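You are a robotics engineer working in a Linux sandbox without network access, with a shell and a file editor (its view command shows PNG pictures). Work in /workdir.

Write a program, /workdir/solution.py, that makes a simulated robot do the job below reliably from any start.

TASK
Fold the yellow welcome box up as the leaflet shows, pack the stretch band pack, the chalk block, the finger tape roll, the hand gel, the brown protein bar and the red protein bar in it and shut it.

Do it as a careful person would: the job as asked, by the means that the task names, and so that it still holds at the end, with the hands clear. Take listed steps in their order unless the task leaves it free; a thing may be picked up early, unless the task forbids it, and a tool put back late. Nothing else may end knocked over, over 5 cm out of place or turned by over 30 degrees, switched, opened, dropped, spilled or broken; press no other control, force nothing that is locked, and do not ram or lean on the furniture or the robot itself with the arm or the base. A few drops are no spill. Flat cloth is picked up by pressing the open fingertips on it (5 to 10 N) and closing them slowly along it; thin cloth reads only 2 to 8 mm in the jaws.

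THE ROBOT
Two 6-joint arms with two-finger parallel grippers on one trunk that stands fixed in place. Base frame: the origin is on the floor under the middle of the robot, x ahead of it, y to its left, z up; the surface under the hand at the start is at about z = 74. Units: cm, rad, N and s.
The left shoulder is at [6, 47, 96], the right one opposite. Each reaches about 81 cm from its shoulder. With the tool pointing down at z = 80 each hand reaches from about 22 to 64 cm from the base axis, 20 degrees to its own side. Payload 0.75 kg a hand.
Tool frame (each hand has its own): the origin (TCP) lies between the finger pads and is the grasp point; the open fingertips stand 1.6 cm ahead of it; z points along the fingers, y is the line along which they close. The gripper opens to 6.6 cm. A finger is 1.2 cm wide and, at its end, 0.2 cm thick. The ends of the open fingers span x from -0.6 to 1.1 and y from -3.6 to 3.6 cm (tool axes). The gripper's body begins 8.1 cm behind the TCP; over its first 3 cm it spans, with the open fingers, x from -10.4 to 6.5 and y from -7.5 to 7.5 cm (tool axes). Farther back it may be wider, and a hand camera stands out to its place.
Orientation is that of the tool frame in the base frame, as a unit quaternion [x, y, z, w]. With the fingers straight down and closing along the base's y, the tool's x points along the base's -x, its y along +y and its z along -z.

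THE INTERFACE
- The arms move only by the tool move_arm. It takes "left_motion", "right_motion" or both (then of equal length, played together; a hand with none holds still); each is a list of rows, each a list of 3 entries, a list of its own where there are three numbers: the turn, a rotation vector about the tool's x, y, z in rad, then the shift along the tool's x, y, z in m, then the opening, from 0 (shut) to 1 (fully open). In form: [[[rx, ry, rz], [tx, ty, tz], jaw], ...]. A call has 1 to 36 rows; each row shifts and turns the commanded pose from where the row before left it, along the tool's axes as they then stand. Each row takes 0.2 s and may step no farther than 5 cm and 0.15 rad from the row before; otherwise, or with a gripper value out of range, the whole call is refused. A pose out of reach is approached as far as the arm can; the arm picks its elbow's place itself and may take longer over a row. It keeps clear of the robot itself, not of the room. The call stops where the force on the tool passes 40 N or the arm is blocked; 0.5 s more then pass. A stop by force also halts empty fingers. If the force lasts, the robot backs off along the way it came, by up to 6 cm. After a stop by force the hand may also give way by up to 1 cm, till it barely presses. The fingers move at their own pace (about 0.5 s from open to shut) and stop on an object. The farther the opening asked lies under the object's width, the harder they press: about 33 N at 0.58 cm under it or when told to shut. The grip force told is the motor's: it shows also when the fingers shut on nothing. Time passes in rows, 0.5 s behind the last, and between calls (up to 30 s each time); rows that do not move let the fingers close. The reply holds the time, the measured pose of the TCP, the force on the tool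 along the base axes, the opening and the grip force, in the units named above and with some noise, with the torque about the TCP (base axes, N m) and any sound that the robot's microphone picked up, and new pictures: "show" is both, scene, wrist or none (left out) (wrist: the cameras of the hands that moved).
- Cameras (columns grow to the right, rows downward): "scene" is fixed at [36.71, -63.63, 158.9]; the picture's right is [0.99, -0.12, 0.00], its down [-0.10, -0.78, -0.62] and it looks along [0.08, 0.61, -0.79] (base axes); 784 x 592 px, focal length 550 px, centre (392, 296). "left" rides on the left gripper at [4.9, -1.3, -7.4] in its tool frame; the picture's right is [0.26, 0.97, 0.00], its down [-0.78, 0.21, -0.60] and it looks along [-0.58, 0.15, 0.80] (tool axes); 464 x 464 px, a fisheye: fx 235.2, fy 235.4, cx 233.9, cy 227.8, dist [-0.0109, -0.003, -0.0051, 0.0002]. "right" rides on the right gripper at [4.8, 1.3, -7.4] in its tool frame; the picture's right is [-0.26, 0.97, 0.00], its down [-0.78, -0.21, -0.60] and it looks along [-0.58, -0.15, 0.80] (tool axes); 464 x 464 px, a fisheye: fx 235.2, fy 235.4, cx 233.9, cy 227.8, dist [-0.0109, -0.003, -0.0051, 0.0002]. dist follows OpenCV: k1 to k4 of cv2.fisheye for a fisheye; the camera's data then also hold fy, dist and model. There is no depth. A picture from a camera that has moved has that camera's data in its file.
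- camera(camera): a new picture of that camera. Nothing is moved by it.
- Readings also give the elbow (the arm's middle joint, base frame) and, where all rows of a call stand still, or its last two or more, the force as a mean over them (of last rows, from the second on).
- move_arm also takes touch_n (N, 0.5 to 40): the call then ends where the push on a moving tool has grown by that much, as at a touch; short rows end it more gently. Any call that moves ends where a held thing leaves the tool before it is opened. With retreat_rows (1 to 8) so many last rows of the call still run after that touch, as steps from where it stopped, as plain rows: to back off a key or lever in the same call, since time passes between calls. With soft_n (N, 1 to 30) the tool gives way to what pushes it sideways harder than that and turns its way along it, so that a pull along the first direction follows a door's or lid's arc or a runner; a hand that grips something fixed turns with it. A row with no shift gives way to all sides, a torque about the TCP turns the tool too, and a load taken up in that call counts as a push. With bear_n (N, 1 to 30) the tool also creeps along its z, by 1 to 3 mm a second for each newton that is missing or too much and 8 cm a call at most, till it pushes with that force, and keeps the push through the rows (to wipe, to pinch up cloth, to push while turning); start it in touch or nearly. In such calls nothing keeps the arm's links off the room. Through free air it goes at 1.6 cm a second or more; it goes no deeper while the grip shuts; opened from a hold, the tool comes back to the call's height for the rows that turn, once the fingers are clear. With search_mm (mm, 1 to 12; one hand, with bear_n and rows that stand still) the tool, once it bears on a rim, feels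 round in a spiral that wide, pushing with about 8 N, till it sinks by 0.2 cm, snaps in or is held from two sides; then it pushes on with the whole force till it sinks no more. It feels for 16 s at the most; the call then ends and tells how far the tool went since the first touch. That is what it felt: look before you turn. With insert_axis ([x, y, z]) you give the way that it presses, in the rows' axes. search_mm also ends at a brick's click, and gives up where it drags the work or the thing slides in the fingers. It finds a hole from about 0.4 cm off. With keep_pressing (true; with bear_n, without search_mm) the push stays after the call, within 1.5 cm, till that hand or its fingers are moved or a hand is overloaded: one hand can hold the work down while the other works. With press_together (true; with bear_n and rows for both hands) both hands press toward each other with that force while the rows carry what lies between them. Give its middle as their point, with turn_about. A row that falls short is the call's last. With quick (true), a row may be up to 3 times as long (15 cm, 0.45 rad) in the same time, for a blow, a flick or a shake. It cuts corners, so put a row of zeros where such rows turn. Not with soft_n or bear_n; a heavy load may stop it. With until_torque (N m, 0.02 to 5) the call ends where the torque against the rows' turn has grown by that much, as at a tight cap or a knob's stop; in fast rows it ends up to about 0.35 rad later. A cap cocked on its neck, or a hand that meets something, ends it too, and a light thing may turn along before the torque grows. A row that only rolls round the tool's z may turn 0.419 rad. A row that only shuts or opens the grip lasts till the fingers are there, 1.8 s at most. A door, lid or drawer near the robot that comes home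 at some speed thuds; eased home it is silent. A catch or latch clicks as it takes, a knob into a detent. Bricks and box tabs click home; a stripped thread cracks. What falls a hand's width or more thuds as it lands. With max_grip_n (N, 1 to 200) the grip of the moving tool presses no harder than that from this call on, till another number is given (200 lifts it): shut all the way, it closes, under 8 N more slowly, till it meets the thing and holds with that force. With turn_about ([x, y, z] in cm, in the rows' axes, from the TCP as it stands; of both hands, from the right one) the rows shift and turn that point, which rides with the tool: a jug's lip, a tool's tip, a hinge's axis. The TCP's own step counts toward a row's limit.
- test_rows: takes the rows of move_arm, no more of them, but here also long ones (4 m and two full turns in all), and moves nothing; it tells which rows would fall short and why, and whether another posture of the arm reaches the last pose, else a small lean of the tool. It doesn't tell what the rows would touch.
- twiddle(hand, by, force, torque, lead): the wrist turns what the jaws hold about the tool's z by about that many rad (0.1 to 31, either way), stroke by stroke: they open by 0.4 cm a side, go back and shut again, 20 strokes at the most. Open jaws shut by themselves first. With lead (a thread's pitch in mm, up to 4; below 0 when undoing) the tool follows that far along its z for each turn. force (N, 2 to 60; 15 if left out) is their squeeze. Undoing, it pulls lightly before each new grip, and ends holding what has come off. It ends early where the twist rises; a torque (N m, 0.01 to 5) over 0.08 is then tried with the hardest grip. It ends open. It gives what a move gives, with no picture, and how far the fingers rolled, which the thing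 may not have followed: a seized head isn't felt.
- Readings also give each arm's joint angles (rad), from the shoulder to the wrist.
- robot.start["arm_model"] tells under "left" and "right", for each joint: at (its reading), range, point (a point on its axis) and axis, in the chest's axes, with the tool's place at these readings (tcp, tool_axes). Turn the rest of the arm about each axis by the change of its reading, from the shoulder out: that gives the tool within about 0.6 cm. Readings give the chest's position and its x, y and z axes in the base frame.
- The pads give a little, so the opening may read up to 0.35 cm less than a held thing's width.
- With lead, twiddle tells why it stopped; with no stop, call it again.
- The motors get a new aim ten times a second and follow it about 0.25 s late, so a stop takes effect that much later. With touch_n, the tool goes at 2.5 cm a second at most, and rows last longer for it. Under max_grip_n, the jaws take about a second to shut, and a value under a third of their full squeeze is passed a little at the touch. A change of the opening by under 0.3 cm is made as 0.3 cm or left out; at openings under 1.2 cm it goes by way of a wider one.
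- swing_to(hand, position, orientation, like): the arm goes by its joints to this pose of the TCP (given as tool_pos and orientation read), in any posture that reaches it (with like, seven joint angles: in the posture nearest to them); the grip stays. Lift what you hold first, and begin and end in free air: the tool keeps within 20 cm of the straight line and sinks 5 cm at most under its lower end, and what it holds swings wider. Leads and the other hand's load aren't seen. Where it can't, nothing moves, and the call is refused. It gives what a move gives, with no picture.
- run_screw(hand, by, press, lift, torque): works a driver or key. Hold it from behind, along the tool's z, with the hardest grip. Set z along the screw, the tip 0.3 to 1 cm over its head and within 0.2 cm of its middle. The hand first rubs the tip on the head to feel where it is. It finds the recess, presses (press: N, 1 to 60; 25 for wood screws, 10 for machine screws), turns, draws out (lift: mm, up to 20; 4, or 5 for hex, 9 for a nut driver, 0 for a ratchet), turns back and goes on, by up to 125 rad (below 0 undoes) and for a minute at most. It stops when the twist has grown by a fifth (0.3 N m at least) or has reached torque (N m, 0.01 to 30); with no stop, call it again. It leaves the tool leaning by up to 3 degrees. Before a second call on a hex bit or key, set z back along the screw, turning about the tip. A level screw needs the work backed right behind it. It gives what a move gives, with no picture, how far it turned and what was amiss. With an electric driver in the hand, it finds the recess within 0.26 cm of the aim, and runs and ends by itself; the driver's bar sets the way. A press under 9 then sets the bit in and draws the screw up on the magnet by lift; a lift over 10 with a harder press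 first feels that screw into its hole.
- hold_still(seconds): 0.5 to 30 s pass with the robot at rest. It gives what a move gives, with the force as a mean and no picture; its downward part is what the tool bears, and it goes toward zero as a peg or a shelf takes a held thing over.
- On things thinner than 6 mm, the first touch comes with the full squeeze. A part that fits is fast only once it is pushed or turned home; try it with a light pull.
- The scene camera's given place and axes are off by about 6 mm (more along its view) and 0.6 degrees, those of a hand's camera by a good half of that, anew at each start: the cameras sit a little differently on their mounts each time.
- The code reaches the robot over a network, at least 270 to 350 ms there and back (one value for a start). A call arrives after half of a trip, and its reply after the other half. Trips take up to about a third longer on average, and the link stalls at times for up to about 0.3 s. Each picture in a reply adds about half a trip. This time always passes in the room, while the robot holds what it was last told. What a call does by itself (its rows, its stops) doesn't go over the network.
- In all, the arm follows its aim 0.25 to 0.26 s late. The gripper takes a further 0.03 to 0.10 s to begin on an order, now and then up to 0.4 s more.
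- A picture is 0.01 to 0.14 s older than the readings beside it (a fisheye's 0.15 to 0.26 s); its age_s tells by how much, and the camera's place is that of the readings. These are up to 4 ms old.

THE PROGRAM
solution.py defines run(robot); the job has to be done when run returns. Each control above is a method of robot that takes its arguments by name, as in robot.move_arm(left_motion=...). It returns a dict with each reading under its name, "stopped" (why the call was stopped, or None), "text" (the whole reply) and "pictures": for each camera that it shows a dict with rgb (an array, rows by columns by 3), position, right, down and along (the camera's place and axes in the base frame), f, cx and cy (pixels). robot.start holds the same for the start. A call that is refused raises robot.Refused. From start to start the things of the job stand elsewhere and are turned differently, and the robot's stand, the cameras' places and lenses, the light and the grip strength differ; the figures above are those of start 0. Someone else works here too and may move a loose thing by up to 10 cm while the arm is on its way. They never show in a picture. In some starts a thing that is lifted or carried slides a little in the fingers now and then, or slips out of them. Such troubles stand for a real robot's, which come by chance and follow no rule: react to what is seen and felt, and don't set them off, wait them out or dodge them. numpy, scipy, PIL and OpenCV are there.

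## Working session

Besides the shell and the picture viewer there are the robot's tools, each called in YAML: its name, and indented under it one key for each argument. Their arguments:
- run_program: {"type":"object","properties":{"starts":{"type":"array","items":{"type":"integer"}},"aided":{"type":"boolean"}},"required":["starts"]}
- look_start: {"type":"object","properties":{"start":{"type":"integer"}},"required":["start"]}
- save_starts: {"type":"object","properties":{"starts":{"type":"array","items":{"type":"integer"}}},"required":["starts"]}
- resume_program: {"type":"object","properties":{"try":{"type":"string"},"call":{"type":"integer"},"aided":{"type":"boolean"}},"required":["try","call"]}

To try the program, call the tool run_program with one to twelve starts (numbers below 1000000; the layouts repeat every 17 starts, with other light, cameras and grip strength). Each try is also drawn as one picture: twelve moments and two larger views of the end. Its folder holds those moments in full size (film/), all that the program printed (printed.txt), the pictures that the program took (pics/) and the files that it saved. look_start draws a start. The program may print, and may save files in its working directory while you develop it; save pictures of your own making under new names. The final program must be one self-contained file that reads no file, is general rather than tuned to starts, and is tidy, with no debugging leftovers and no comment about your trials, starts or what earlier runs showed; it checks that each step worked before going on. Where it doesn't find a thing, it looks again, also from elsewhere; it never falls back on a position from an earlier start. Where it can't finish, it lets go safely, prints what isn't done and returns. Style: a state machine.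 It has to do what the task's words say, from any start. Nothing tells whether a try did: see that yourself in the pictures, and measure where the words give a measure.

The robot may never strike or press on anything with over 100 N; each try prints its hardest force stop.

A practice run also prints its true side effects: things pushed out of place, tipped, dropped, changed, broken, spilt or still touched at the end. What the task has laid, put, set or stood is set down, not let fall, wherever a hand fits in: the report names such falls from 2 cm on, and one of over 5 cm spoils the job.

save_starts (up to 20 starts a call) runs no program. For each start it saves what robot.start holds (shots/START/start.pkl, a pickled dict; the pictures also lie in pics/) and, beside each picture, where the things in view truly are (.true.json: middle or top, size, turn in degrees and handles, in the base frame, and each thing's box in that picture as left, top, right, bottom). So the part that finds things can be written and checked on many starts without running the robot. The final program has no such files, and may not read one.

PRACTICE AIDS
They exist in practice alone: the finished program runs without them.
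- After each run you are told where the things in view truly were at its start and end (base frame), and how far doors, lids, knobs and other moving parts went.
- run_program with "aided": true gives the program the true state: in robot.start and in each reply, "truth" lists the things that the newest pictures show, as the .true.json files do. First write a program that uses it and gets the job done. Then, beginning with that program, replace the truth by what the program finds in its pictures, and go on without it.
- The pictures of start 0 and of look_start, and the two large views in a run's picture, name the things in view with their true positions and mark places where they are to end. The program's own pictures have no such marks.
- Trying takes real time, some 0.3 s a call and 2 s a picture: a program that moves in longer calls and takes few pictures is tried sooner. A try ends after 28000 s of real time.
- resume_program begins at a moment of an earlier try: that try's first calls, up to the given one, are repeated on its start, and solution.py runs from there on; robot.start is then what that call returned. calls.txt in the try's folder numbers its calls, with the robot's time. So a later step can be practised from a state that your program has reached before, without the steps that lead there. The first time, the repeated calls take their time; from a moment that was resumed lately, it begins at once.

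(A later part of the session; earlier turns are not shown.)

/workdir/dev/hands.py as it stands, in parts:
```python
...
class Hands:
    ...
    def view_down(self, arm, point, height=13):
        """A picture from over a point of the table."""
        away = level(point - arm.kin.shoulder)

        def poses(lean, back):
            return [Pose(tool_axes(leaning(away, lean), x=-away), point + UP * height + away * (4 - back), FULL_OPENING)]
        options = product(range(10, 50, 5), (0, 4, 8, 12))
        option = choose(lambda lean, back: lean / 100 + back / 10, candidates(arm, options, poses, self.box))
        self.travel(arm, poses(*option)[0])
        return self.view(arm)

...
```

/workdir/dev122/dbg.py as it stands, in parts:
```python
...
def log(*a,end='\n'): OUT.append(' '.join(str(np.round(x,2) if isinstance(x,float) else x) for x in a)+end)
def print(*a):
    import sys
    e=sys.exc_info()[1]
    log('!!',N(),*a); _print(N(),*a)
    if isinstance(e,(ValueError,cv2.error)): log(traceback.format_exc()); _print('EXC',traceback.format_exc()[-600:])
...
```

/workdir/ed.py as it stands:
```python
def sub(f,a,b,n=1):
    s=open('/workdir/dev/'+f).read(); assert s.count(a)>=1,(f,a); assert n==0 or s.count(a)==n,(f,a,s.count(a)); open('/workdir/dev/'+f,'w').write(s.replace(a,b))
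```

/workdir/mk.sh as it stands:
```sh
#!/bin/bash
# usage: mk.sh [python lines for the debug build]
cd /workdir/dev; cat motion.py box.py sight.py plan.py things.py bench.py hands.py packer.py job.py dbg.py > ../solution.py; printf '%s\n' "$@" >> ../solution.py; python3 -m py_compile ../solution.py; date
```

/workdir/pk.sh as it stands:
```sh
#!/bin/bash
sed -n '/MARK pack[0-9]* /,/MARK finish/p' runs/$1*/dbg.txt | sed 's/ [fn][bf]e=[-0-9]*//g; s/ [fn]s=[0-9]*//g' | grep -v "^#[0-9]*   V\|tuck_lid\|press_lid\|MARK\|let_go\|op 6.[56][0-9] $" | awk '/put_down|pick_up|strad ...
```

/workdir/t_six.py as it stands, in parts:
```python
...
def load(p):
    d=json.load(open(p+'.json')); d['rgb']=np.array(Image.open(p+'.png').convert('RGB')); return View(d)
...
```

View /workdir/v/a.png

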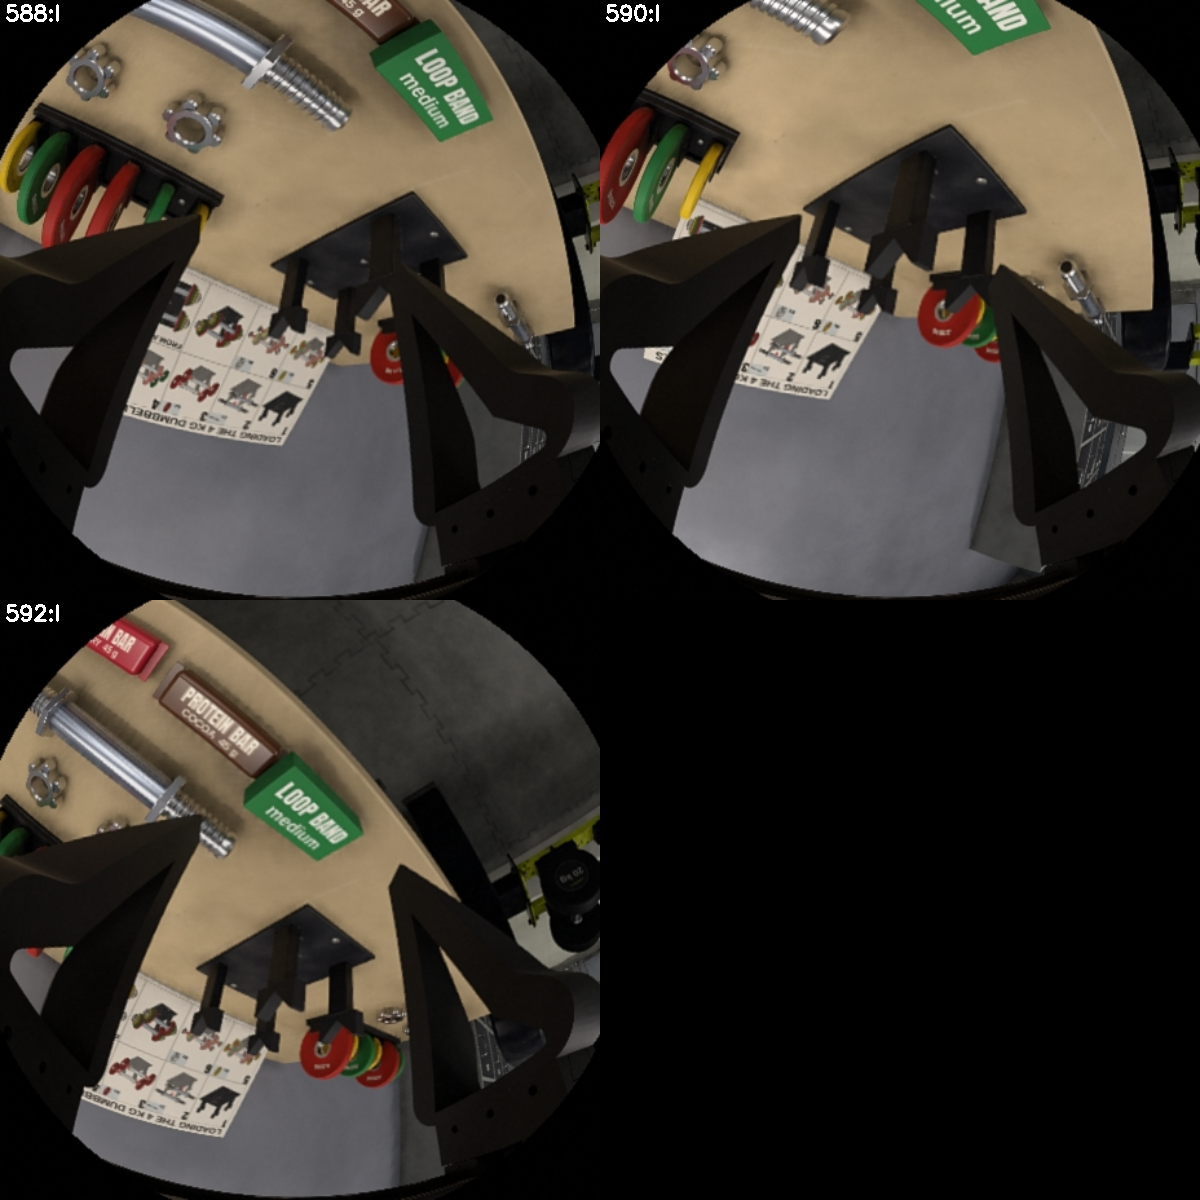

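```bash
cd /workdir && python3 - <<'P'
import pickle,numpy as np,collections,re,glob
from scipy.spatial.transform import Rotation
for run in ('123_start180','123_start181','123_start182','123_start185','123_start187','123_start23'):
    L={r.get('n',0):r for r in pickle.load(open(f'runs/{run}/log.pkl','rb'))}
    marks=[(int(re.search(r'#(\d+)',l)[1]),l.split()[2]) for l in open(f'runs/{run}/dbg.txt') if 'MARK' in l]
    out=[]
    for n,r in L.items():
        for a,p in (r.get('pictures') or {}).items():
            if a=='scene' or n==0: continue
            R=Rotation.from_quat(r[a+'_orientation']).as_matrix(); lean=np.degrees(np.arccos(-R[2,2])); z=r[a+'_tool_pos'][2]
            m=[k for c,k in marks if c<n][-1]
            if lean>27 and r[a+'_opening']>6.4 and z>86 and 'calib' not in m: out.append(f'{m}:{a[0]}{lean:.0f}/z{z:.0f}')
    print(run,out)
P
```

```text
123_start180 []
123_start181 ['crease_sides2:l30/z87', 'turn_ears3:l30/z87', 'turn_ears4:l30/z87', 'turn_ears6:l30/z87', 'turn_ears7:l30/z87', 'turn_ears8:l30/z87']
123_start182 []
123_start185 []
123_start187 ['turn_ears5:l29/z87']
123_start23 ['clear_bench4:r41/z89', 'clear_bench6:l44/z89', 'clear_bench6:l30/z89', 'fetch_blank:r34/z86', 'crease_sides2:l35/z87', 'crease_lid_flaps:l34/z87', 'crease_lid_flaps3:l29/z87', 'pack:l40/z91', 'pack:l29/z89', 'pack2:l40/z91', 'pack2:l29/z89', 'pack3:l39/z91', 'pack3:l29/z89', 'pack4:l39/z91', 'pack4:l29/z89', 'pack5:l39/z91', 'pack5:l30/z89']
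```

```bash
cd /workdir && python3 - <<'P'
from ed import sub
sub('hands.py',"options = product(range(10, 50, 5), (0, 4, 8, 12))","options = product(range(10, 31, 5), range(0, 17, 4))")
P
./mk.sh
```

```text
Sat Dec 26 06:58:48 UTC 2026
```

run_program:
  starts: [23,40,57,74,91,108,184,186]
  aided: true

```text
start 23: the program ran to its end; ended at 1937 s after 831 calls; force stops 3, the hardest at 52 N; side effects: none; picture: runs/125_start23/film.png
truly, at the start (base frame, cm): yellow welcome box middle [27.8, -27.5, 74.1], turned 130.0 degrees; stretch band pack middle [58.0, 0.4, 75.0], turned -52.0 degrees; yellow welcome box inside top [27.7, -27.6, 74.3], turned 130.0 degrees; chalk block middle [53.7, -7.7, 75.1], turned -145.0 degrees; finger tape roll middle [64.0, -9.6, 75.2], turned -128.0 degrees; hand gel middle [52.1, -18.4, 75.0], turned -43.0 degrees; brown protein bar middle [38.8, -1.3, 74.9], turned -34.0 degrees; red protein bar middle [45.5, 1.6, 74.9], turned -38.0 degrees; yellow welcome box front wall middle [36.5, -20.1, 74.1], turned to -0.0 degrees (shut 90.0, open 0.0); yellow welcome box wall top middle [38.9, -18.1, 74.1], turned to -0.0 degrees (shut 90.0, open 0.0); yellow welcome box inner wall middle [41.2, -16.2, 74.1], turned to -0.0 degrees (shut 90.0, open 0.0); yellow welcome box left front ear middle [45.0, -30.5, 74.1], turned to -0.0 degrees (shut 90.0, open 0.0); yellow welcome box left side middle [36.4, -37.7, 74.1], turned to 0.0 degrees (shut 90.0, open 0.0); yellow welcome box right front ear middle [27.8, -10.0, 74.1], turned to -0.0 degrees (shut 90.0, open 0.0); yellow welcome box right side middle [19.1, -17.2, 74.1], turned to 0.0 degrees (shut 90.0, open 0.0); yellow welcome box back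 wall middle [19.1, -34.8, 74.1], turned to -0.0 degrees (shut 90.0, open 0.0)
truly, at the end (base frame, cm): yellow welcome box inside top [38.0, -1.9, 74.3], turned 175.0 degrees; yellow welcome box wall top middle [38.8, 6.6, 79.7], turned to 80.6 degrees (shut 90.0, open 0.0); yellow welcome box front wall middle [38.8, 6.9, 76.9], turned to 89.6 degrees (shut 90.0, open 0.0); yellow welcome box inner wall middle [38.7, 6.2, 77.1], turned to 98.6 degrees (shut 90.0, open 0.0); yellow welcome box lid flap middle [38.7, 5.8, 77.4], turned to 87.8 degrees (shut 90.0, open 0.0); yellow welcome box right lid wing middle [28.0, -1.2, 77.5], turned to 93.2 degrees (shut 90.0, open 0.0); yellow welcome box right side middle [27.4, -0.8, 76.9], turned to 89.3 degrees (shut 90.0, open 0.0); yellow welcome box lid middle [38.0, -2.4, 79.7], turned to 92.0 degrees (shut 90.0, open 0.0); yellow welcome box back wall middle [37.3, -10.5, 76.9], turned to 87.7 degrees (shut 90.0, open 0.0); box leaflet middle [59.7, -55.4, 87.3], turned -135.0 degrees; yellow welcome box right back ear middle [29.6, -9.4, 76.9], turned to 89.6 degrees (shut 90.0, open 0.0); dumbbell bar middle [62.6, 18.1, 76.1], turned 44.0 degrees; yellow welcome box left lid wing middle [48.1, -3.0, 77.5], turned to 92.2 degrees (shut 90.0, open 0.0); yellow welcome box left side middle [48.6, -2.7, 76.9], turned to 90.2 degrees (shut 90.0, open 0.0); star collar middle [64.7, 7.5, 74.9], turned -101.0 degrees
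truly, parts that move: yellow welcome box front wall turns from 90 (shut) to 0 (open) degrees: -0 at the start, -0 to 90.5 on the way, 89.6 at the end; yellow welcome box wall top turns from 90 (shut) to 0 (open) degrees: -0 at the start, -0.3 to 98.1 on the way, 80.6 at the end; yellow welcome box inner wall turns from 90 (shut) to 0 (open) degrees: -0 at the start, -0 to 104.2 on the way, 98.6 at the end; yellow welcome box left front ear turns from 90 (shut) to 0 (open) degrees: -0 at the start, -63.2 to 150.3 on the way, 89.6 at the end; yellow welcome box left side turns from 90 (shut) to 0 (open) degrees: 0 at the start, 0 to 156.4 on the way, 90.2 at the end; yellow welcome box right front ear turns from 90 (shut) to 0 (open) degrees: -0 at the start, -44 to 150.1 on the way, 89.6 at the end; yellow welcome box right side turns from 90 (shut) to 0 (open) degrees: 0 at the start, 0 to 150.8 on the way, 89.3 at the end; yellow welcome box back wall turns from 90 (shut) to 0 (open) degrees: -0 at the start, -0.3 to 90.5 on the way, 87.7 at the end
#137 clear_bench: the stretch band pack has moved
#477 STOP stopped in row 3 (right hand): the force on the tool passed its limit at 40 N (the readings are from after the stop); the commande
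#477 crease_lid_flaps: an arm was stopped
#493 STOP stopped in row 3 (right hand): the force on the tool passed its limit at 40 N (the readings are from after the stop); the commande
#493 crease_lid_flaps: an arm was stopped
#654 pack: the right hand is not where it was sent
#658 STOP stopped in row 28 (right hand): the arm was blocked (hand on something outside); the commanded pose is now the measured one
#658 pack: an arm was stopped
#662 STOP stopped in row 10 (right hand): the force on the tool passed its limit at 52 N (the readings are from after the stop); the command
#662 pack: an arm was stopped
#717 pack: the right hand is not where it was sent
#747 STOP stopped in row 5 (left hand): the held thing left the tool; the commanded pose is now the measured one
#747 pack: an arm was stopped
#804  reach, approached as far as the arm can: row 27 (row 27: the arm is stretched; short by 1.3 cm and 0.105 rad)
#804 shut_lid: an arm was stopped
#831 The box is folded, packed and shut.

start 40: the program ran to its end; ended at 1663 s after 715 calls; force stops 0; side effects: none; picture: runs/125_start40/film.png
truly, at the start (base frame, cm): yellow welcome box middle [27.8, -27.5, 74.1], turned 130.0 degrees; stretch band pack middle [58.0, 0.4, 75.0], turned -52.0 degrees; yellow welcome box inside top [27.7, -27.6, 74.3], turned 130.0 degrees; chalk block middle [53.7, -7.7, 75.1], turned -145.0 degrees; finger tape roll middle [64.0, -9.6, 75.2], turned -128.0 degrees; hand gel middle [52.1, -18.4, 75.0], turned -43.0 degrees; brown protein bar middle [38.8, -1.3, 74.9], turned -34.0 degrees; red protein bar middle [45.5, 1.5, 74.9], turned -38.0 degrees; yellow welcome box front wall middle [36.5, -20.1, 74.1], turned to -0.0 degrees (shut 90.0, open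 0.0); yellow welcome box wall top middle [38.9, -18.1, 74.1], turned to -0.0 degrees (shut 90.0, open 0.0); yellow welcome box inner wall middle [41.2, -16.2, 74.1], turned to -0.0 degrees (shut 90.0, open 0.0); yellow welcome box left front ear middle [45.0, -30.5, 74.1], turned to -0.0 degrees (shut 90.0, open 0.0); yellow welcome box left side middle [36.4, -37.7, 74.1], turned to 0.0 degrees (shut 90.0, open 0.0); yellow welcome box right front ear middle [27.8, -10.0, 74.1], turned to -0.0 degrees (shut 90.0, open 0.0); yellow welcome box right side middle [19.1, -17.2, 74.1], turned to 0.0 degrees (shut 90.0, open 0.0); yellow welcome box back wall middle [19.0, -34.8, 74.1], turned to -0.0 degrees (shut 90.0, open 0.0)
truly, at the end (base frame, cm): yellow welcome box inside top [37.5, -2.6, 74.3], turned 175.0 degrees; yellow welcome box wall top middle [38.2, 5.8, 79.7], turned to 84.9 degrees (shut 90.0, open 0.0); yellow welcome box front wall middle [38.3, 6.2, 76.9], turned to 89.5 degrees (shut 90.0, open 0.0); yellow welcome box inner wall middle [38.2, 5.5, 77.0], turned to 94.4 degrees (shut 90.0, open 0.0); yellow welcome box lid flap middle [38.2, 5.0, 77.4], turned to 87.6 degrees (shut 90.0, open 0.0); box leaflet middle [59.5, -46.1, 87.3], turned -146.0 degrees; yellow welcome box back wall middle [36.7, -11.2, 76.9], turned to 87.7 degrees (shut 90.0, open 0.0); yellow welcome box lid middle [37.4, -3.2, 79.7], turned to 92.2 degrees (shut 90.0, open 0.0); yellow welcome box right lid wing middle [27.3, -2.0, 77.5], turned to 90.5 degrees (shut 90.0, open 0.0); yellow welcome box right side middle [26.9, -1.5, 76.9], turned to 90.0 degrees (shut 90.0, open 0.0); dumbbell bar middle [62.6, 18.0, 76.1], turned 44.0 degrees; yellow welcome box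 left lid wing middle [47.5, -3.7, 77.5], turned to 92.6 degrees (shut 90.0, open 0.0); yellow welcome box left side middle [48.1, -3.4, 76.9], turned to 90.1 degrees (shut 90.0, open 0.0); star collar middle [64.7, 7.4, 74.9], turned -101.0 degrees
truly, parts that move: yellow welcome box front wall turns from 90 (shut) to 0 (open) degrees: -0 at the start, -0.1 to 90 on the way, 89.5 at the end; yellow welcome box wall top turns from 90 (shut) to 0 (open) degrees: -0 at the start, -0.2 to 97.3 on the way, 84.9 at the end; yellow welcome box inner wall turns from 90 (shut) to 0 (open) degrees: -0 at the start, -0 to 109.6 on the way, 94.4 at the end; yellow welcome box left front ear turns from 90 (shut) to 0 (open) degrees: -0 at the start, -56.8 to 150 on the way, 89.6 at the end; yellow welcome box left side turns from 90 (shut) to 0 (open) degrees: 0 at the start, 0 to 154.5 on the way, 90.1 at the end; yellow welcome box right front ear turns from 90 (shut) to 0 (open) degrees: -0 at the start, -47.3 to 145.6 on the way, 89.6 at the end; yellow welcome box right side turns from 90 (shut) to 0 (open) degrees: 0 at the start, 0 to 151.6 on the way, 90 at the end; yellow welcome box back wall turns from 90 (shut) to 0 (open) degrees: -0 at the start, -0.2 to 90.4 on the way, 87.7 at the end
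#614 pack: the right hand is not where it was sent
#715 The box is folded, packed and shut.

start 57: the program ran to its end; ended at 1719 s after 711 calls; force stops 0; side effects: none; picture: runs/125_start57/film.png
truly, at the start (base frame, cm): yellow welcome box middle [27.8, -27.5, 74.1], turned 130.0 degrees; stretch band pack middle [58.0, 0.4, 75.0], turned -52.0 degrees; yellow welcome box inside top [27.7, -27.6, 74.3], turned 130.0 degrees; chalk block middle [53.7, -7.7, 75.1], turned -145.0 degrees; finger tape roll middle [64.0, -9.6, 75.2], turned -128.0 degrees; hand gel middle [52.1, -18.4, 75.0], turned -43.0 degrees; brown protein bar middle [38.8, -1.3, 74.9], turned -34.0 degrees; red protein bar middle [45.5, 1.5, 74.9], turned -38.0 degrees; box leaflet middle [59.5, -46.1, 87.3], turned -146.0 degrees; yellow welcome box right front ear middle [27.8, -10.0, 74.1], turned to -0.0 degrees (shut 90.0, open 0.0); yellow welcome box left side middle [36.4, -37.7, 74.1], turned to 0.0 degrees (shut 90.0, open 0.0); yellow welcome box left front ear middle [45.0, -30.5, 74.1], turned to -0.0 degrees (shut 90.0, open 0.0); yellow welcome box inner wall middle [41.2, -16.2, 74.1], turned to -0.0 degrees (shut 90.0, open 0.0); yellow welcome box wall top middle [38.9, -18.1, 74.1], turned to -0.0 degrees (shut 90.0, open 0.0); yellow welcome box front wall middle [36.5, -20.1, 74.1], turned to -0.0 degrees (shut 90.0, open 0.0); yellow welcome box left back ear middle [27.8, -45.0, 74.1], turned to 0.0 degrees (shut 90.0, open 0.0)
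truly, at the end (base frame, cm): yellow welcome box inside top [37.8, -1.9, 74.3], turned 176.0 degrees; yellow welcome box wall top middle [38.3, 6.6, 79.7], turned to 85.2 degrees (shut 90.0, open 0.0); yellow welcome box front wall middle [38.3, 6.9, 76.9], turned to 89.5 degrees (shut 90.0, open 0.0); yellow welcome box inner wall middle [38.3, 6.2, 77.0], turned to 94.1 degrees (shut 90.0, open 0.0); yellow welcome box lid flap middle [38.2, 5.7, 77.2], turned to 87.2 degrees (shut 90.0, open 0.0); box leaflet middle [59.6, -46.3, 87.3], turned -145.0 degrees; yellow welcome box lid middle [37.7, -2.5, 79.6], turned to 92.6 degrees (shut 90.0, open 0.0); yellow welcome box right lid wing middle [27.7, -1.5, 77.5], turned to 92.9 degrees (shut 90.0, open 0.0); yellow welcome box right side middle [27.1, -1.1, 76.9], turned to 89.8 degrees (shut 90.0, open 0.0); yellow welcome box back wall middle [37.2, -10.5, 76.9], turned to 87.7 degrees (shut 90.0, open 0.0); dumbbell bar middle [62.6, 18.0, 76.1], turned 44.0 degrees; yellow welcome box left lid wing middle [47.8, -2.8, 77.5], turned to 92.8 degrees (shut 90.0, open 0.0); yellow welcome box left side middle [48.4, -2.4, 76.9], turned to 90.1 degrees (shut 90.0, open 0.0); star collar middle [64.7, 7.4, 74.9], turned -101.0 degrees
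truly, parts that move: yellow welcome box right front ear turns from 90 (shut) to 0 (open) degrees: -0 at the start, -54.5 to 150 on the way, 89.6 at the end; yellow welcome box left side turns from 90 (shut) to 0 (open) degrees: 0 at the start, 0 to 158.1 on the way, 90.1 at the end; yellow welcome box left front ear turns from 90 (shut) to 0 (open) degrees: -0 at the start, -69.2 to 149.9 on the way, 89.6 at the end; yellow welcome box inner wall turns from 90 (shut) to 0 (open) degrees: -0 at the start, -0 to 110 on the way, 94.1 at the end; yellow welcome box wall top turns from 90 (shut) to 0 (open) degrees: -0 at the start, -0.2 to 97.9 on the way, 85.2 at the end; yellow welcome box front wall turns from 90 (shut) to 0 (open) degrees: -0 at the start, -0.1 to 90.5 on the way, 89.5 at the end; yellow welcome box left back ear turns from 90 (shut) to 0 (open) degrees: 0 at the start, -69.1 to 149.6 on the way, 89.5 at the end; yellow welcome box back wall turns from 90 (shut) to 0 (open) degrees: -0 at the start, -0.2 to 90.4 on the way, 87.7 at the end
#637 pack: the right hand is not where it was sent
#711 The box is folded, packed and shut.

start 74: the program ran to its end; ended at 1720 s after 762 calls; force stops 0; side effects: none; picture: runs/125_start74/film.png
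truly, at the start (base frame, cm): yellow welcome box middle [27.8, -27.5, 74.1], turned 130.0 degrees; stretch band pack middle [58.0, 0.4, 75.0], turned -52.0 degrees; yellow welcome box inside top [27.7, -27.6, 74.3], turned 130.0 degrees; chalk block middle [53.7, -7.7, 75.1], turned -145.0 degrees; finger tape roll middle [64.0, -9.6, 75.2], turned -128.0 degrees; hand gel middle [52.1, -18.4, 75.0], turned -43.0 degrees; brown protein bar middle [38.8, -1.3, 74.9], turned -34.0 degrees; red protein bar middle [45.5, 1.5, 74.9], turned -38.0 degrees; yellow welcome box left side middle [36.4, -37.7, 74.1], turned to 0.0 degrees (shut 90.0, open 0.0); yellow welcome box left front ear middle [45.0, -30.5, 74.1], turned to -0.0 degrees (shut 90.0, open 0.0); yellow welcome box left back ear middle [27.8, -45.0, 74.1], turned to 0.0 degrees (shut 90.0, open 0.0); yellow welcome box front wall middle [36.5, -20.1, 74.1], turned to -0.0 degrees (shut 90.0, open 0.0); yellow welcome box wall top middle [38.9, -18.1, 74.1], turned to -0.0 degrees (shut 90.0, open 0.0); yellow welcome box back wall middle [19.0, -34.8, 74.1], turned to -0.0 degrees (shut 90.0, open 0.0); box leaflet middle [59.5, -46.1, 87.3], turned -146.0 degrees; yellow welcome box inner wall middle [41.2, -16.2, 74.1], turned to -0.0 degrees (shut 90.0, open 0.0)
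truly, at the end (base frame, cm): yellow welcome box inside top [37.5, -1.2, 74.3], turned 176.0 degrees; yellow welcome box wall top middle [38.1, 7.4, 79.7], turned to 85.0 degrees (shut 90.0, open 0.0); yellow welcome box front wall middle [38.2, 7.7, 76.9], turned to 89.5 degrees (shut 90.0, open 0.0); yellow welcome box inner wall middle [38.1, 7.0, 77.0], turned to 94.3 degrees (shut 90.0, open 0.0); yellow welcome box lid flap middle [38.1, 6.5, 77.1], turned to 86.8 degrees (shut 90.0, open 0.0); box leaflet middle [59.6, -46.4, 87.3], turned -145.0 degrees; yellow welcome box lid middle [37.5, -1.7, 79.5], turned to 92.9 degrees (shut 90.0, open 0.0); yellow welcome box right side middle [26.9, -0.2, 76.9], turned to 89.9 degrees (shut 90.0, open 0.0); yellow welcome box right lid wing middle [27.5, -0.7, 77.4], turned to 93.0 degrees (shut 90.0, open 0.0); yellow welcome box back wall middle [37.0, -9.7, 76.9], turned to 87.8 degrees (shut 90.0, open 0.0); dumbbell bar middle [62.6, 18.0, 76.1], turned 44.0 degrees; yellow welcome box left lid wing middle [47.7, -2.1, 77.4], turned to 90.4 degrees (shut 90.0, open 0.0); yellow welcome box left side middle [48.2, -1.7, 76.9], turned to 90.0 degrees (shut 90.0, open 0.0); star collar middle [64.7, 7.4, 74.9], turned -101.0 degrees
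truly, parts that move: yellow welcome box left side turns from 90 (shut) to 0 (open) degrees: 0 at the start, 0 to 154.9 on the way, 90 at the end; yellow welcome box left front ear turns from 90 (shut) to 0 (open) degrees: -0 at the start, -58 to 149.6 on the way, 89.6 at the end; yellow welcome box left back ear turns from 90 (shut) to 0 (open) degrees: 0 at the start, -58 to 149.6 on the way, 89.5 at the end; yellow welcome box front wall turns from 90 (shut) to 0 (open) degrees: -0 at the start, -0.1 to 90.1 on the way, 89.5 at the end; yellow welcome box wall top turns from 90 (shut) to 0 (open) degrees: -0 at the start, -0.3 to 97.3 on the way, 85 at the end; yellow welcome box back wall turns from 90 (shut) to 0 (open) degrees: -0 at the start, -0.2 to 90.5 on the way, 87.8 at the end; yellow welcome box inner wall turns from 90 (shut) to 0 (open) degrees: -0 at the start, -0 to 109.7 on the way, 94.3 at the end; yellow welcome box left lid wing turns from 90 (shut) to 0 (open) degrees: 0 at the start, 0 to 154 on the way, 90.4 at the end
#35 clear_bench: the red protein bar has moved
#84 STOP stopped in row 7 (left hand): the held thing left the tool; the commanded pose is now the measured one
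#84 clear_bench: an arm was stopped
#110 STOP stopped in row 6 (left hand): the held thing left the tool; the commanded pose is now the measured one
#110 clear_bench: an arm was stopped
#762 The box is folded, packed and shut.

start 91: the program ran to its end; ended at 1770 s after 737 calls; force stops 1, the hardest at 40 N; side effects: none; picture: runs/125_start91/film.png
truly, at the start (base frame, cm): yellow welcome box middle [27.8, -27.5, 74.1], turned 130.0 degrees; stretch band pack middle [58.0, 0.4, 75.0], turned -52.0 degrees; yellow welcome box inside top [27.7, -27.6, 74.3], turned 130.0 degrees; chalk block middle [53.7, -7.7, 75.1], turned -145.0 degrees; finger tape roll middle [64.0, -9.6, 75.2], turned -128.0 degrees; hand gel middle [52.1, -18.4, 75.0], turned -43.0 degrees; brown protein bar middle [38.8, -1.3, 74.9], turned -34.0 degrees; red protein bar middle [45.5, 1.5, 74.9], turned -38.0 degrees; yellow welcome box left front ear middle [45.0, -30.5, 74.1], turned to -0.0 degrees (shut 90.0, open 0.0); yellow welcome box left side middle [36.4, -37.7, 74.1], turned to 0.0 degrees (shut 90.0, open 0.0); box leaflet middle [59.5, -46.1, 87.3], turned -146.0 degrees; yellow welcome box front wall middle [36.5, -20.1, 74.1], turned to -0.0 degrees (shut 90.0, open 0.0); yellow welcome box wall top middle [38.9, -18.1, 74.1], turned to -0.0 degrees (shut 90.0, open 0.0); yellow welcome box right front ear middle [27.8, -10.0, 74.1], turned to -0.0 degrees (shut 90.0, open 0.0); yellow welcome box inner wall middle [41.2, -16.2, 74.1], turned to -0.0 degrees (shut 90.0, open 0.0); yellow welcome box left back ear middle [27.8, -45.0, 74.1], turned to 0.0 degrees (shut 90.0, open 0.0)
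truly, at the end (base frame, cm): yellow welcome box middle [37.8, -2.2, 74.1], turned 176.0 degrees; yellow welcome box inside top [37.7, -2.4, 74.3], turned 176.0 degrees; yellow welcome box wall top middle [38.4, 6.1, 79.7], turned to 85.4 degrees (shut 90.0, open 0.0); yellow welcome box front wall middle [38.4, 6.4, 76.9], turned to 89.5 degrees (shut 90.0, open 0.0); yellow welcome box inner wall middle [38.4, 5.7, 77.0], turned to 93.8 degrees (shut 90.0, open 0.0); yellow welcome box lid flap middle [38.3, 5.3, 77.4], turned to 87.6 degrees (shut 90.0, open 0.0); box leaflet middle [59.5, -46.1, 87.3], turned -146.0 degrees; yellow welcome box back wall middle [37.1, -11.0, 76.9], turned to 87.7 degrees (shut 90.0, open 0.0); yellow welcome box right lid wing middle [27.7, -1.8, 77.5], turned to 93.4 degrees (shut 90.0, open 0.0); yellow welcome box lid middle [37.7, -2.9, 79.7], turned to 92.2 degrees (shut 90.0, open 0.0); yellow welcome box right side middle [27.1, -1.4, 76.9], turned to 89.9 degrees (shut 90.0, open 0.0); dumbbell bar middle [62.6, 18.0, 76.1], turned 44.0 degrees; yellow welcome box left lid wing middle [47.8, -3.4, 77.5], turned to 92.6 degrees (shut 90.0, open 0.0); yellow welcome box left side middle [48.4, -3.0, 76.9], turned to 90.1 degrees (shut 90.0, open 0.0); star collar middle [64.7, 7.4, 74.9], turned -101.0 degrees
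truly, parts that move: yellow welcome box left front ear turns from 90 (shut) to 0 (open) degrees: -0 at the start, -59.5 to 151.1 on the way, 89.6 at the end; yellow welcome box left side turns from 90 (shut) to 0 (open) degrees: 0 at the start, 0 to 155.3 on the way, 90.1 at the end; yellow welcome box front wall turns from 90 (shut) to 0 (open) degrees: -0 at the start, -0.1 to 90 on the way, 89.5 at the end; yellow welcome box wall top turns from 90 (shut) to 0 (open) degrees: -0 at the start, -0.3 to 97.5 on the way, 85.4 at the end; yellow welcome box right front ear turns from 90 (shut) to 0 (open) degrees: -0 at the start, -49.2 to 150.3 on the way, 89.6 at the end; yellow welcome box inner wall turns from 90 (shut) to 0 (open) degrees: -0 at the start, -0 to 109.2 on the way, 93.8 at the end; yellow welcome box left back ear turns from 90 (shut) to 0 (open) degrees: 0 at the start, -59.5 to 149.3 on the way, 89.5 at the end; yellow welcome box back wall turns from 90 (shut) to 0 (open) degrees: -0 at the start, -0.2 to 90.5 on the way, 87.7 at the end
#433 STOP stopped in row 6 (right hand): the force on the tool passed its limit at 40 N (the readings are from after the stop); the commande
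#433 crease_lid_flaps: an arm was stopped
#596 pack: the finger tape roll has moved
#663 pack: the right hand is not where it was sent
#737 The box is folded, packed and shut.

start 108: the program ran to its end; ended at 1698 s after 690 calls; force stops 0; side effects: none; picture: runs/125_start108/film.png
truly, at the start (base frame, cm): yellow welcome box middle [27.8, -27.5, 74.1], turned 130.0 degrees; stretch band pack middle [58.0, 0.4, 75.0], turned -52.0 degrees; yellow welcome box inside top [27.7, -27.6, 74.3], turned 130.0 degrees; chalk block middle [53.7, -7.7, 75.1], turned -145.0 degrees; finger tape roll middle [64.0, -9.6, 75.2], turned -128.0 degrees; hand gel middle [52.1, -18.4, 75.0], turned -43.0 degrees; brown protein bar middle [38.8, -1.3, 74.9], turned -34.0 degrees; red protein bar middle [45.5, 1.5, 74.9], turned -38.0 degrees; yellow welcome box left front ear middle [45.0, -30.5, 74.1], turned to -0.0 degrees (shut 90.0, open 0.0); yellow welcome box left side middle [36.4, -37.7, 74.1], turned to 0.0 degrees (shut 90.0, open 0.0); yellow welcome box front wall middle [36.5, -20.1, 74.1], turned to -0.0 degrees (shut 90.0, open 0.0); yellow welcome box wall top middle [38.9, -18.1, 74.1], turned to -0.0 degrees (shut 90.0, open 0.0); box leaflet middle [59.5, -46.1, 87.3], turned -146.0 degrees; yellow welcome box inner wall middle [41.2, -16.2, 74.1], turned to -0.0 degrees (shut 90.0, open 0.0); yellow welcome box right front ear middle [27.8, -10.0, 74.1], turned to -0.0 degrees (shut 90.0, open 0.0); yellow welcome box left back ear middle [27.8, -45.0, 74.1], turned to 0.0 degrees (shut 90.0, open 0.0)
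truly, at the end (base frame, cm): yellow welcome box inside top [37.9, -1.6, 74.3], turned 176.0 degrees; yellow welcome box wall top middle [38.5, 6.9, 79.7], turned to 84.5 degrees (shut 90.0, open 0.0); yellow welcome box front wall middle [38.5, 7.2, 76.9], turned to 89.5 degrees (shut 90.0, open 0.0); yellow welcome box inner wall middle [38.4, 6.5, 77.0], turned to 94.7 degrees (shut 90.0, open 0.0); yellow welcome box lid flap middle [38.4, 6.0, 77.4], turned to 87.6 degrees (shut 90.0, open 0.0); box leaflet middle [59.5, -46.1, 87.3], turned -146.0 degrees; yellow welcome box lid middle [37.8, -2.2, 79.7], turned to 92.2 degrees (shut 90.0, open 0.0); yellow welcome box right lid wing middle [27.7, -1.1, 77.5], turned to 91.0 degrees (shut 90.0, open 0.0); yellow welcome box right side middle [27.3, -0.7, 76.9], turned to 90.5 degrees (shut 90.0, open 0.0); yellow welcome box back wall middle [37.3, -10.2, 76.9], turned to 87.7 degrees (shut 90.0, open 0.0); dumbbell bar middle [62.6, 18.0, 76.1], turned 44.0 degrees; yellow welcome box left lid wing middle [47.9, -2.5, 77.5], turned to 92.2 degrees (shut 90.0, open 0.0); yellow welcome box left side middle [48.5, -2.2, 76.9], turned to 90.7 degrees (shut 90.0, open 0.0); star collar middle [64.7, 7.4, 74.9], turned -101.0 degrees
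truly, parts that move: yellow welcome box left front ear turns from 90 (shut) to 0 (open) degrees: -0 at the start, -41.9 to 150.1 on the way, 89.6 at the end; yellow welcome box left side turns from 90 (shut) to 0 (open) degrees: 0 at the start, 0 to 150.3 on the way, 90.7 at the end; yellow welcome box front wall turns from 90 (shut) to 0 (open) degrees: -0 at the start, -0.1 to 90 on the way, 89.5 at the end; yellow welcome box wall top turns from 90 (shut) to 0 (open) degrees: -0 at the start, -0.2 to 97.7 on the way, 84.5 at the end; yellow welcome box inner wall turns from 90 (shut) to 0 (open) degrees: -0 at the start, -0 to 109.5 on the way, 94.7 at the end; yellow welcome box right front ear turns from 90 (shut) to 0 (open) degrees: -0 at the start, -43.3 to 148 on the way, 89.6 at the end; yellow welcome box left back ear turns from 90 (shut) to 0 (open) degrees: 0 at the start, -41.8 to 148.1 on the way, 89.5 at the end; yellow welcome box back wall turns from 90 (shut) to 0 (open) degrees: -0 at the start, -0.8 to 90.4 on the way, 87.7 at the end
#690 The box is folded, packed and shut.

start 184: the program ran to its end; ended at 1140 s after 462 calls; force stops 0; side effects: none; picture: runs/125_start184/film.png
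truly, at the start (base frame, cm): yellow welcome box middle [44.4, -2.9, 74.1], turned -168.0 degrees; stretch band pack middle [45.8, 32.7, 75.0], turned -11.0 degrees; yellow welcome box inside top [44.4, -3.0, 74.3], turned -168.0 degrees; chalk block middle [45.2, 23.0, 75.1], turned -72.0 degrees; finger tape roll middle [58.2, 30.2, 75.2], turned -73.0 degrees; hand gel middle [61.4, 20.6, 75.0], turned -16.0 degrees; brown protein bar middle [33.4, 24.6, 74.9], turned 20.0 degrees; red protein bar middle [33.3, 34.0, 74.9], turned 11.0 degrees; yellow welcome box right side middle [31.2, -5.7, 74.1], turned to 0.0 degrees (shut 90.0, open 0.0); yellow welcome box right front ear middle [28.9, 5.4, 74.1], turned to -0.0 degrees (shut 90.0, open 0.0); yellow welcome box right back ear middle [33.6, -16.7, 74.1], turned to 0.0 degrees (shut 90.0, open 0.0); small yellow plate middle [56.5, 40.5, 78.6], turned 0.0 degrees; medium green plate middle [56.5, 44.9, 79.6], turned 0.0 degrees; yellow welcome box front wall middle [42.0, 8.3, 74.1], turned to -0.0 degrees (shut 90.0, open 0.0); yellow welcome box wall top middle [41.3, 11.3, 74.1], turned to -0.0 degrees (shut 90.0, open 0.0); star collar middle [45.5, 46.0, 74.9], turned -56.0 degrees
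truly, at the end (base frame, cm): yellow welcome box inside top [40.4, 3.6, 74.3], turned 180.0 degrees; yellow welcome box wall top middle [40.5, 12.1, 79.7], turned to 83.2 degrees (shut 90.0, open 0.0); star collar middle [45.5, 46.0, 74.9], turned -56.0 degrees; yellow welcome box front wall middle [40.5, 12.5, 76.9], turned to 89.5 degrees (shut 90.0, open 0.0); dumbbell bar middle [36.5, 52.0, 76.1], turned 89.0 degrees; yellow welcome box inner wall middle [40.5, 11.8, 77.0], turned to 96.0 degrees (shut 90.0, open 0.0); yellow welcome box lid flap middle [40.5, 11.3, 77.4], turned to 87.7 degrees (shut 90.0, open 0.0); small yellow plate middle [56.5, 40.5, 78.6], turned 0.0 degrees; medium green plate middle [56.5, 44.9, 79.6], turned 0.0 degrees; large red plate middle [56.5, 49.3, 80.3], turned 0.0 degrees; yellow welcome box back wall middle [40.4, -5.0, 76.9], turned to 87.7 degrees (shut 90.0, open 0.0); yellow welcome box right lid wing middle [30.4, 3.5, 77.5], turned to 93.8 degrees (shut 90.0, open 0.0); yellow welcome box right side middle [29.8, 3.9, 76.9], turned to 89.9 degrees (shut 90.0, open 0.0); yellow welcome box lid middle [40.4, 3.1, 79.7], turned to 92.0 degrees (shut 90.0, open 0.0); star collar middle [45.5, 57.0, 74.9], turned -90.0 degrees; large red plate middle [56.5, 53.7, 80.3], turned 0.0 degrees
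truly, parts that move: yellow welcome box right side turns from 90 (shut) to 0 (open) degrees: 0 at the start, 0 to 151 on the way, 89.9 at the end; yellow welcome box right front ear turns from 90 (shut) to 0 (open) degrees: -0 at the start, -45.2 to 150 on the way, 89.6 at the end; yellow welcome box right back ear turns from 90 (shut) to 0 (open) degrees: 0 at the start, -45.1 to 149.8 on the way, 89.5 at the end; yellow welcome box front wall turns from 90 (shut) to 0 (open) degrees: -0 at the start, -0.1 to 90 on the way, 89.5 at the end; yellow welcome box wall top turns from 90 (shut) to 0 (open) degrees: -0 at the start, -0 to 97.2 on the way, 83.2 at the end; yellow welcome box right lid wing turns from 90 (shut) to 0 (open) degrees: 0 at the start, 0 to 159.1 on the way, 93.8 at the end; yellow welcome box lid turns from 90 (shut) to 0 (open) degrees: 0 at the start, -0.2 to 92 on the way, 92 at the end; yellow welcome box lid flap turns from 90 (shut) to 0 (open) degrees: 0 at the start, 0 to 119.1 on the way, 87.7 at the end
#357 pack: the finger tape roll has moved
#462 The box is folded, packed and shut.

start 186: the program ran to its end; ended at 1160 s after 474 calls; force stops 0; side effects: none; picture: runs/125_start186/film.png
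truly, at the start (base frame, cm): yellow welcome box middle [44.6, -0.1, 74.1], turned -163.0 degrees; stretch band pack middle [49.7, 33.5, 75.0], turned 4.0 degrees; yellow welcome box inside top [44.6, -0.3, 74.3], turned -163.0 degrees; chalk block middle [45.5, 26.5, 75.1], turned -96.0 degrees; finger tape roll middle [59.8, 29.1, 75.2], turned -82.0 degrees; hand gel middle [54.5, 22.5, 75.0], turned 5.0 degrees; brown protein bar middle [33.7, 23.1, 74.9], turned 20.0 degrees; red protein bar middle [35.0, 31.8, 74.9], turned -14.0 degrees; small yellow plate middle [56.5, 40.5, 78.6], turned 0.0 degrees; star collar middle [45.5, 46.0, 74.9], turned -56.0 degrees; medium green plate middle [56.5, 44.9, 79.6], turned 0.0 degrees; yellow welcome box right side middle [31.7, -4.0, 74.1], turned to 0.0 degrees (shut 90.0, open 0.0); dumbbell bar middle [36.5, 52.0, 76.1], turned 89.0 degrees; large red plate middle [56.5, 49.3, 80.3], turned 0.0 degrees; yellow welcome box inner wall middle [39.5, 16.7, 74.1], turned to -0.0 degrees (shut 90.0, open 0.0); yellow welcome box right front ear middle [28.5, 6.8, 74.1], turned to -0.0 degrees (shut 90.0, open 0.0)
truly, at the end (base frame, cm): yellow welcome box inside top [41.2, 3.3, 74.3], turned -180.0 degrees; yellow welcome box wall top middle [41.2, 11.8, 79.7], turned to 84.8 degrees (shut 90.0, open 0.0); yellow welcome box front wall middle [41.2, 12.1, 76.9], turned to 89.5 degrees (shut 90.0, open 0.0); yellow welcome box inner wall middle [41.2, 11.4, 77.0], turned to 94.4 degrees (shut 90.0, open 0.0); yellow welcome box lid flap middle [41.2, 10.9, 77.4], turned to 87.7 degrees (shut 90.0, open 0.0); medium green plate middle [56.5, 44.9, 79.6], turned 0.0 degrees; large red plate middle [56.5, 49.3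, 80.3], turned 0.0 degrees; yellow welcome box right lid wing middle [31.1, 3.0, 77.5], turned to 92.2 degrees (shut 90.0, open 0.0); yellow welcome box right side middle [30.5, 3.4, 76.9], turned to 89.3 degrees (shut 90.0, open 0.0); yellow welcome box lid middle [41.2, 2.7, 79.7], turned to 92.1 degrees (shut 90.0, open 0.0); yellow welcome box back wall middle [41.3, -5.3, 76.9], turned to 87.7 degrees (shut 90.0, open 0.0); large red plate middle [56.5, 53.7, 80.3], turned 0.0 degrees; yellow welcome box left side middle [51.8, 3.5, 76.9], turned to 91.0 degrees (shut 90.0, open 0.0); medium green plate middle [56.5, 58.1, 79.6], turned 0.0 degrees; small yellow plate middle [56.5, 62.5, 78.6], turned 0.0 degrees; white pulley wheel middle [40.2, -69.0, 74.9], turned 180.0 degrees
truly, parts that move: yellow welcome box right side turns from 90 (shut) to 0 (open) degrees: 0 at the start, 0 to 150.7 on the way, 89.3 at the end; yellow welcome box inner wall turns from 90 (shut) to 0 (open) degrees: -0 at the start, -0 to 106.3 on the way, 94.4 at the end; yellow welcome box right front ear turns from 90 (shut) to 0 (open) degrees: -0 at the start, -43.9 to 149.4 on the way, 89.6 at the end; yellow welcome box right lid wing turns from 90 (shut) to 0 (open) degrees: 0 at the start, 0 to 157 on the way, 92.2 at the end; yellow welcome box right back ear turns from 90 (shut) to 0 (open) degrees: 0 at the start, -43.9 to 149.7 on the way, 89.6 at the end; yellow welcome box lid turns from 90 (shut) to 0 (open) degrees: 0 at the start, -0.2 to 92.1 on the way, 92.1 at the end; yellow welcome box lid flap turns from 90 (shut) to 0 (open) degrees: 0 at the start, 0 to 118.2 on the way, 87.7 at the end; yellow welcome box front wall turns from 90 (shut) to 0 (open) degrees: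 -0 at the start, -0.1 to 89.8 on the way, 89.5 at the end
#327 pack: the stretch band pack has moved
#474 The box is folded, packed and shut.
```

```bash
cd /workdir && cp solution.py sol_dbg.py; for r in 23 40 57 91; do echo == $r; grep -n -B7 -A1 'not where it was sent' runs/125_start$r/dbg.txt | cut -c1-170 | sed 's/ [fn][bf]e=[-0-9]*//g'; done | head -70
```

```text
== 23
432-#644   I hand g ([28.6, -64.7, 74.0], 135, 0.2) T ([29.7, -65.0, 75.0], -44.0, 0)
433-#644   choose choose_grasp [180, 0, 10, 0, 1.5, np.float64(0.0)] [1.57] 0.8s
434-#646   I hand g ([28.6, -64.6, 74.0], 135, 0.2) T ([29.7, -65.0, 75.0], -44.0, 0)
435-#649   I hand g ([28.6, -64.6, 74.0], 135, 0.4) T ([29.7, -65.0, 75.0], -44.0, 0)
436-#650 pick_up r d [0.17 0.01 0.01] F [-3.  3.  3.] op 4.80 
437-#651 pick_up r d [ 0.21 -0.05  0.11] F [-3.  2.  3.] op 4.80 
438-#652 pick_up r d [ 0.18 -0.23  0.11] F [-2.  1.  2.] op 3.34 
439:!! #654 pack: the right hand is not where it was sent
440-#655 let_go r d [ 0.29 -1.08  6.67] F [-5. -6. -0.] op 3.34 
--
465-#706   I brown  ([58.3, 23.9, 74.0], 5, 0.3) T ([58.6, 24.1, 74.9], 6.0, 0)
466-#706   choose choose_grasp [0, 0, 0, 0, 1.5, np.float64(0.0)] [0.8] 0.5s
467-#708   I brown  ([58.4, 23.8, 74.0], 5, 0.3) T ([58.6, 24.1, 74.9], 6.0, 0)
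468-#712   I brown  ([58.3, 23.7, 74.0], 5, 0.2) T ([58.6, 24.1, 74.9], 6.0, 0)
469-#713 pick_up l d [ 0.17 -0.05  0.21] F [ 1. -0.  2.] op 4.56 
470-#714 pick_up l d [ 0.16 -0.03  0.2 ] F [ 1. -1.  1.] op 4.56 
471-#715 pick_up l d [-0.17  0.11 -0.27] F [-6.  2.  2.] op 3.08 
472:!! #717 pack: the right hand is not where it was sent
473-#718 let_go l d [-0.08  0.18 -0.3 ] F [-6.  2.  2.] op 3.08 
== 40
407-#604   I hand g ([28.7, -64.4, 74.0], 135, 0.2) T ([29.4, -64.5, 75.0], -45.0, 0)
408-#604   choose choose_grasp [180, 0, 10, 0, 1.5, np.float64(0.0)] [1.63] 0.8s
409-#606   I hand g ([28.7, -64.4, 74.0], 135, 0.2) T ([29.4, -64.5, 75.0], -45.0, 0)
410-#609   I hand g ([28.7, -64.3, 74.0], 134, 0.3) T ([29.4, -64.5, 75.0], -45.0, 0)
411-#610 pick_up r d [ 0.09 -0.04  0.02] F [-2.  2.  2.] op 4.75 
412-#611 pick_up r d [ 0.16 -0.07  0.04] F [-2.  1.  3.] op 4.75 
413-#612 pick_up r d [ 0.18 -0.2  -0.01] F [-1.  1.  2.] op 3.34 
414:!! #614 pack: the right hand is not where it was sent
415-#615 let_go r d [ 0.07 -1.07  5.56] F [ 8. 12. -1.] op 3.34 
== 57
422-#626   I brown  ([58.3, 24.0, 74.0], 5, 0.3) T ([58.3, 24.0, 74.9], 6.0, 0)
423-#626   choose choose_grasp [0, 0, 0, 0, 1.5, np.float64(0.0)] [0.8] 0.9s
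424-#628   I brown  ([58.2, 23.9, 74.0], 5, 0.3) T ([58.3, 24.0, 74.9], 6.0, 0)
425-#632   I brown  ([58.1, 23.8, 74.0], 5, 0.2) T ([58.3, 24.0, 74.9], 6.0, 0)
426-#633 pick_up l d [-0.   -0.19  0.03] F [ 2. -1.  2.] op 4.58 
427-#634 pick_up l d [-0.02 -0.17 -0.01] F [2. 0. 1.] op 4.58 
428-#635 pick_up l d [-0.28 -0.06 -0.28] F [-4.  2.  2.] op 3.07 
429:!! #637 pack: the right hand is not where it was sent
430-#638 let_go l d [-0.25 -0.08 -0.29] F [-5.  2.  3.] op 3.07 
== 91
439-#652   I brown  ([58.7, 24.2, 74.0], 4, 0.3) T ([58.9, 24.2, 74.9], 4.0, 0)
440-#652   choose choose_grasp [0, 0, 0, 0, 1.5, np.float64(0.0)] [0.8] 0.7s
441-#654   I brown  ([58.9, 24.1, 74.0], 4, 0.3) T ([58.9, 24.2, 74.9], 4.0, 0)
442-#658   I brown  ([58.8, 24.0, 74.0], 3, 0.2) T ([58.9, 24.2, 74.9], 4.0, 0)
443-#659 pick_up l d [-0.06 -0.08  0.06] F [ 0. -1.  2.] op 4.59 
444-#660 pick_up l d [-0.06 -0.07  0.07] F [-0. -1.  2.] op 4.59 
445-#661 pick_up l d [-0.2   0.02 -0.19] F [-5.  2.  2.] op 3.08 
446:!! #663 pack: the right hand is not where it was sent
447-#664 let_go l d [-0.15  0.07 -0.2 ] F [-6.  2.  3.] op 3.08 
```

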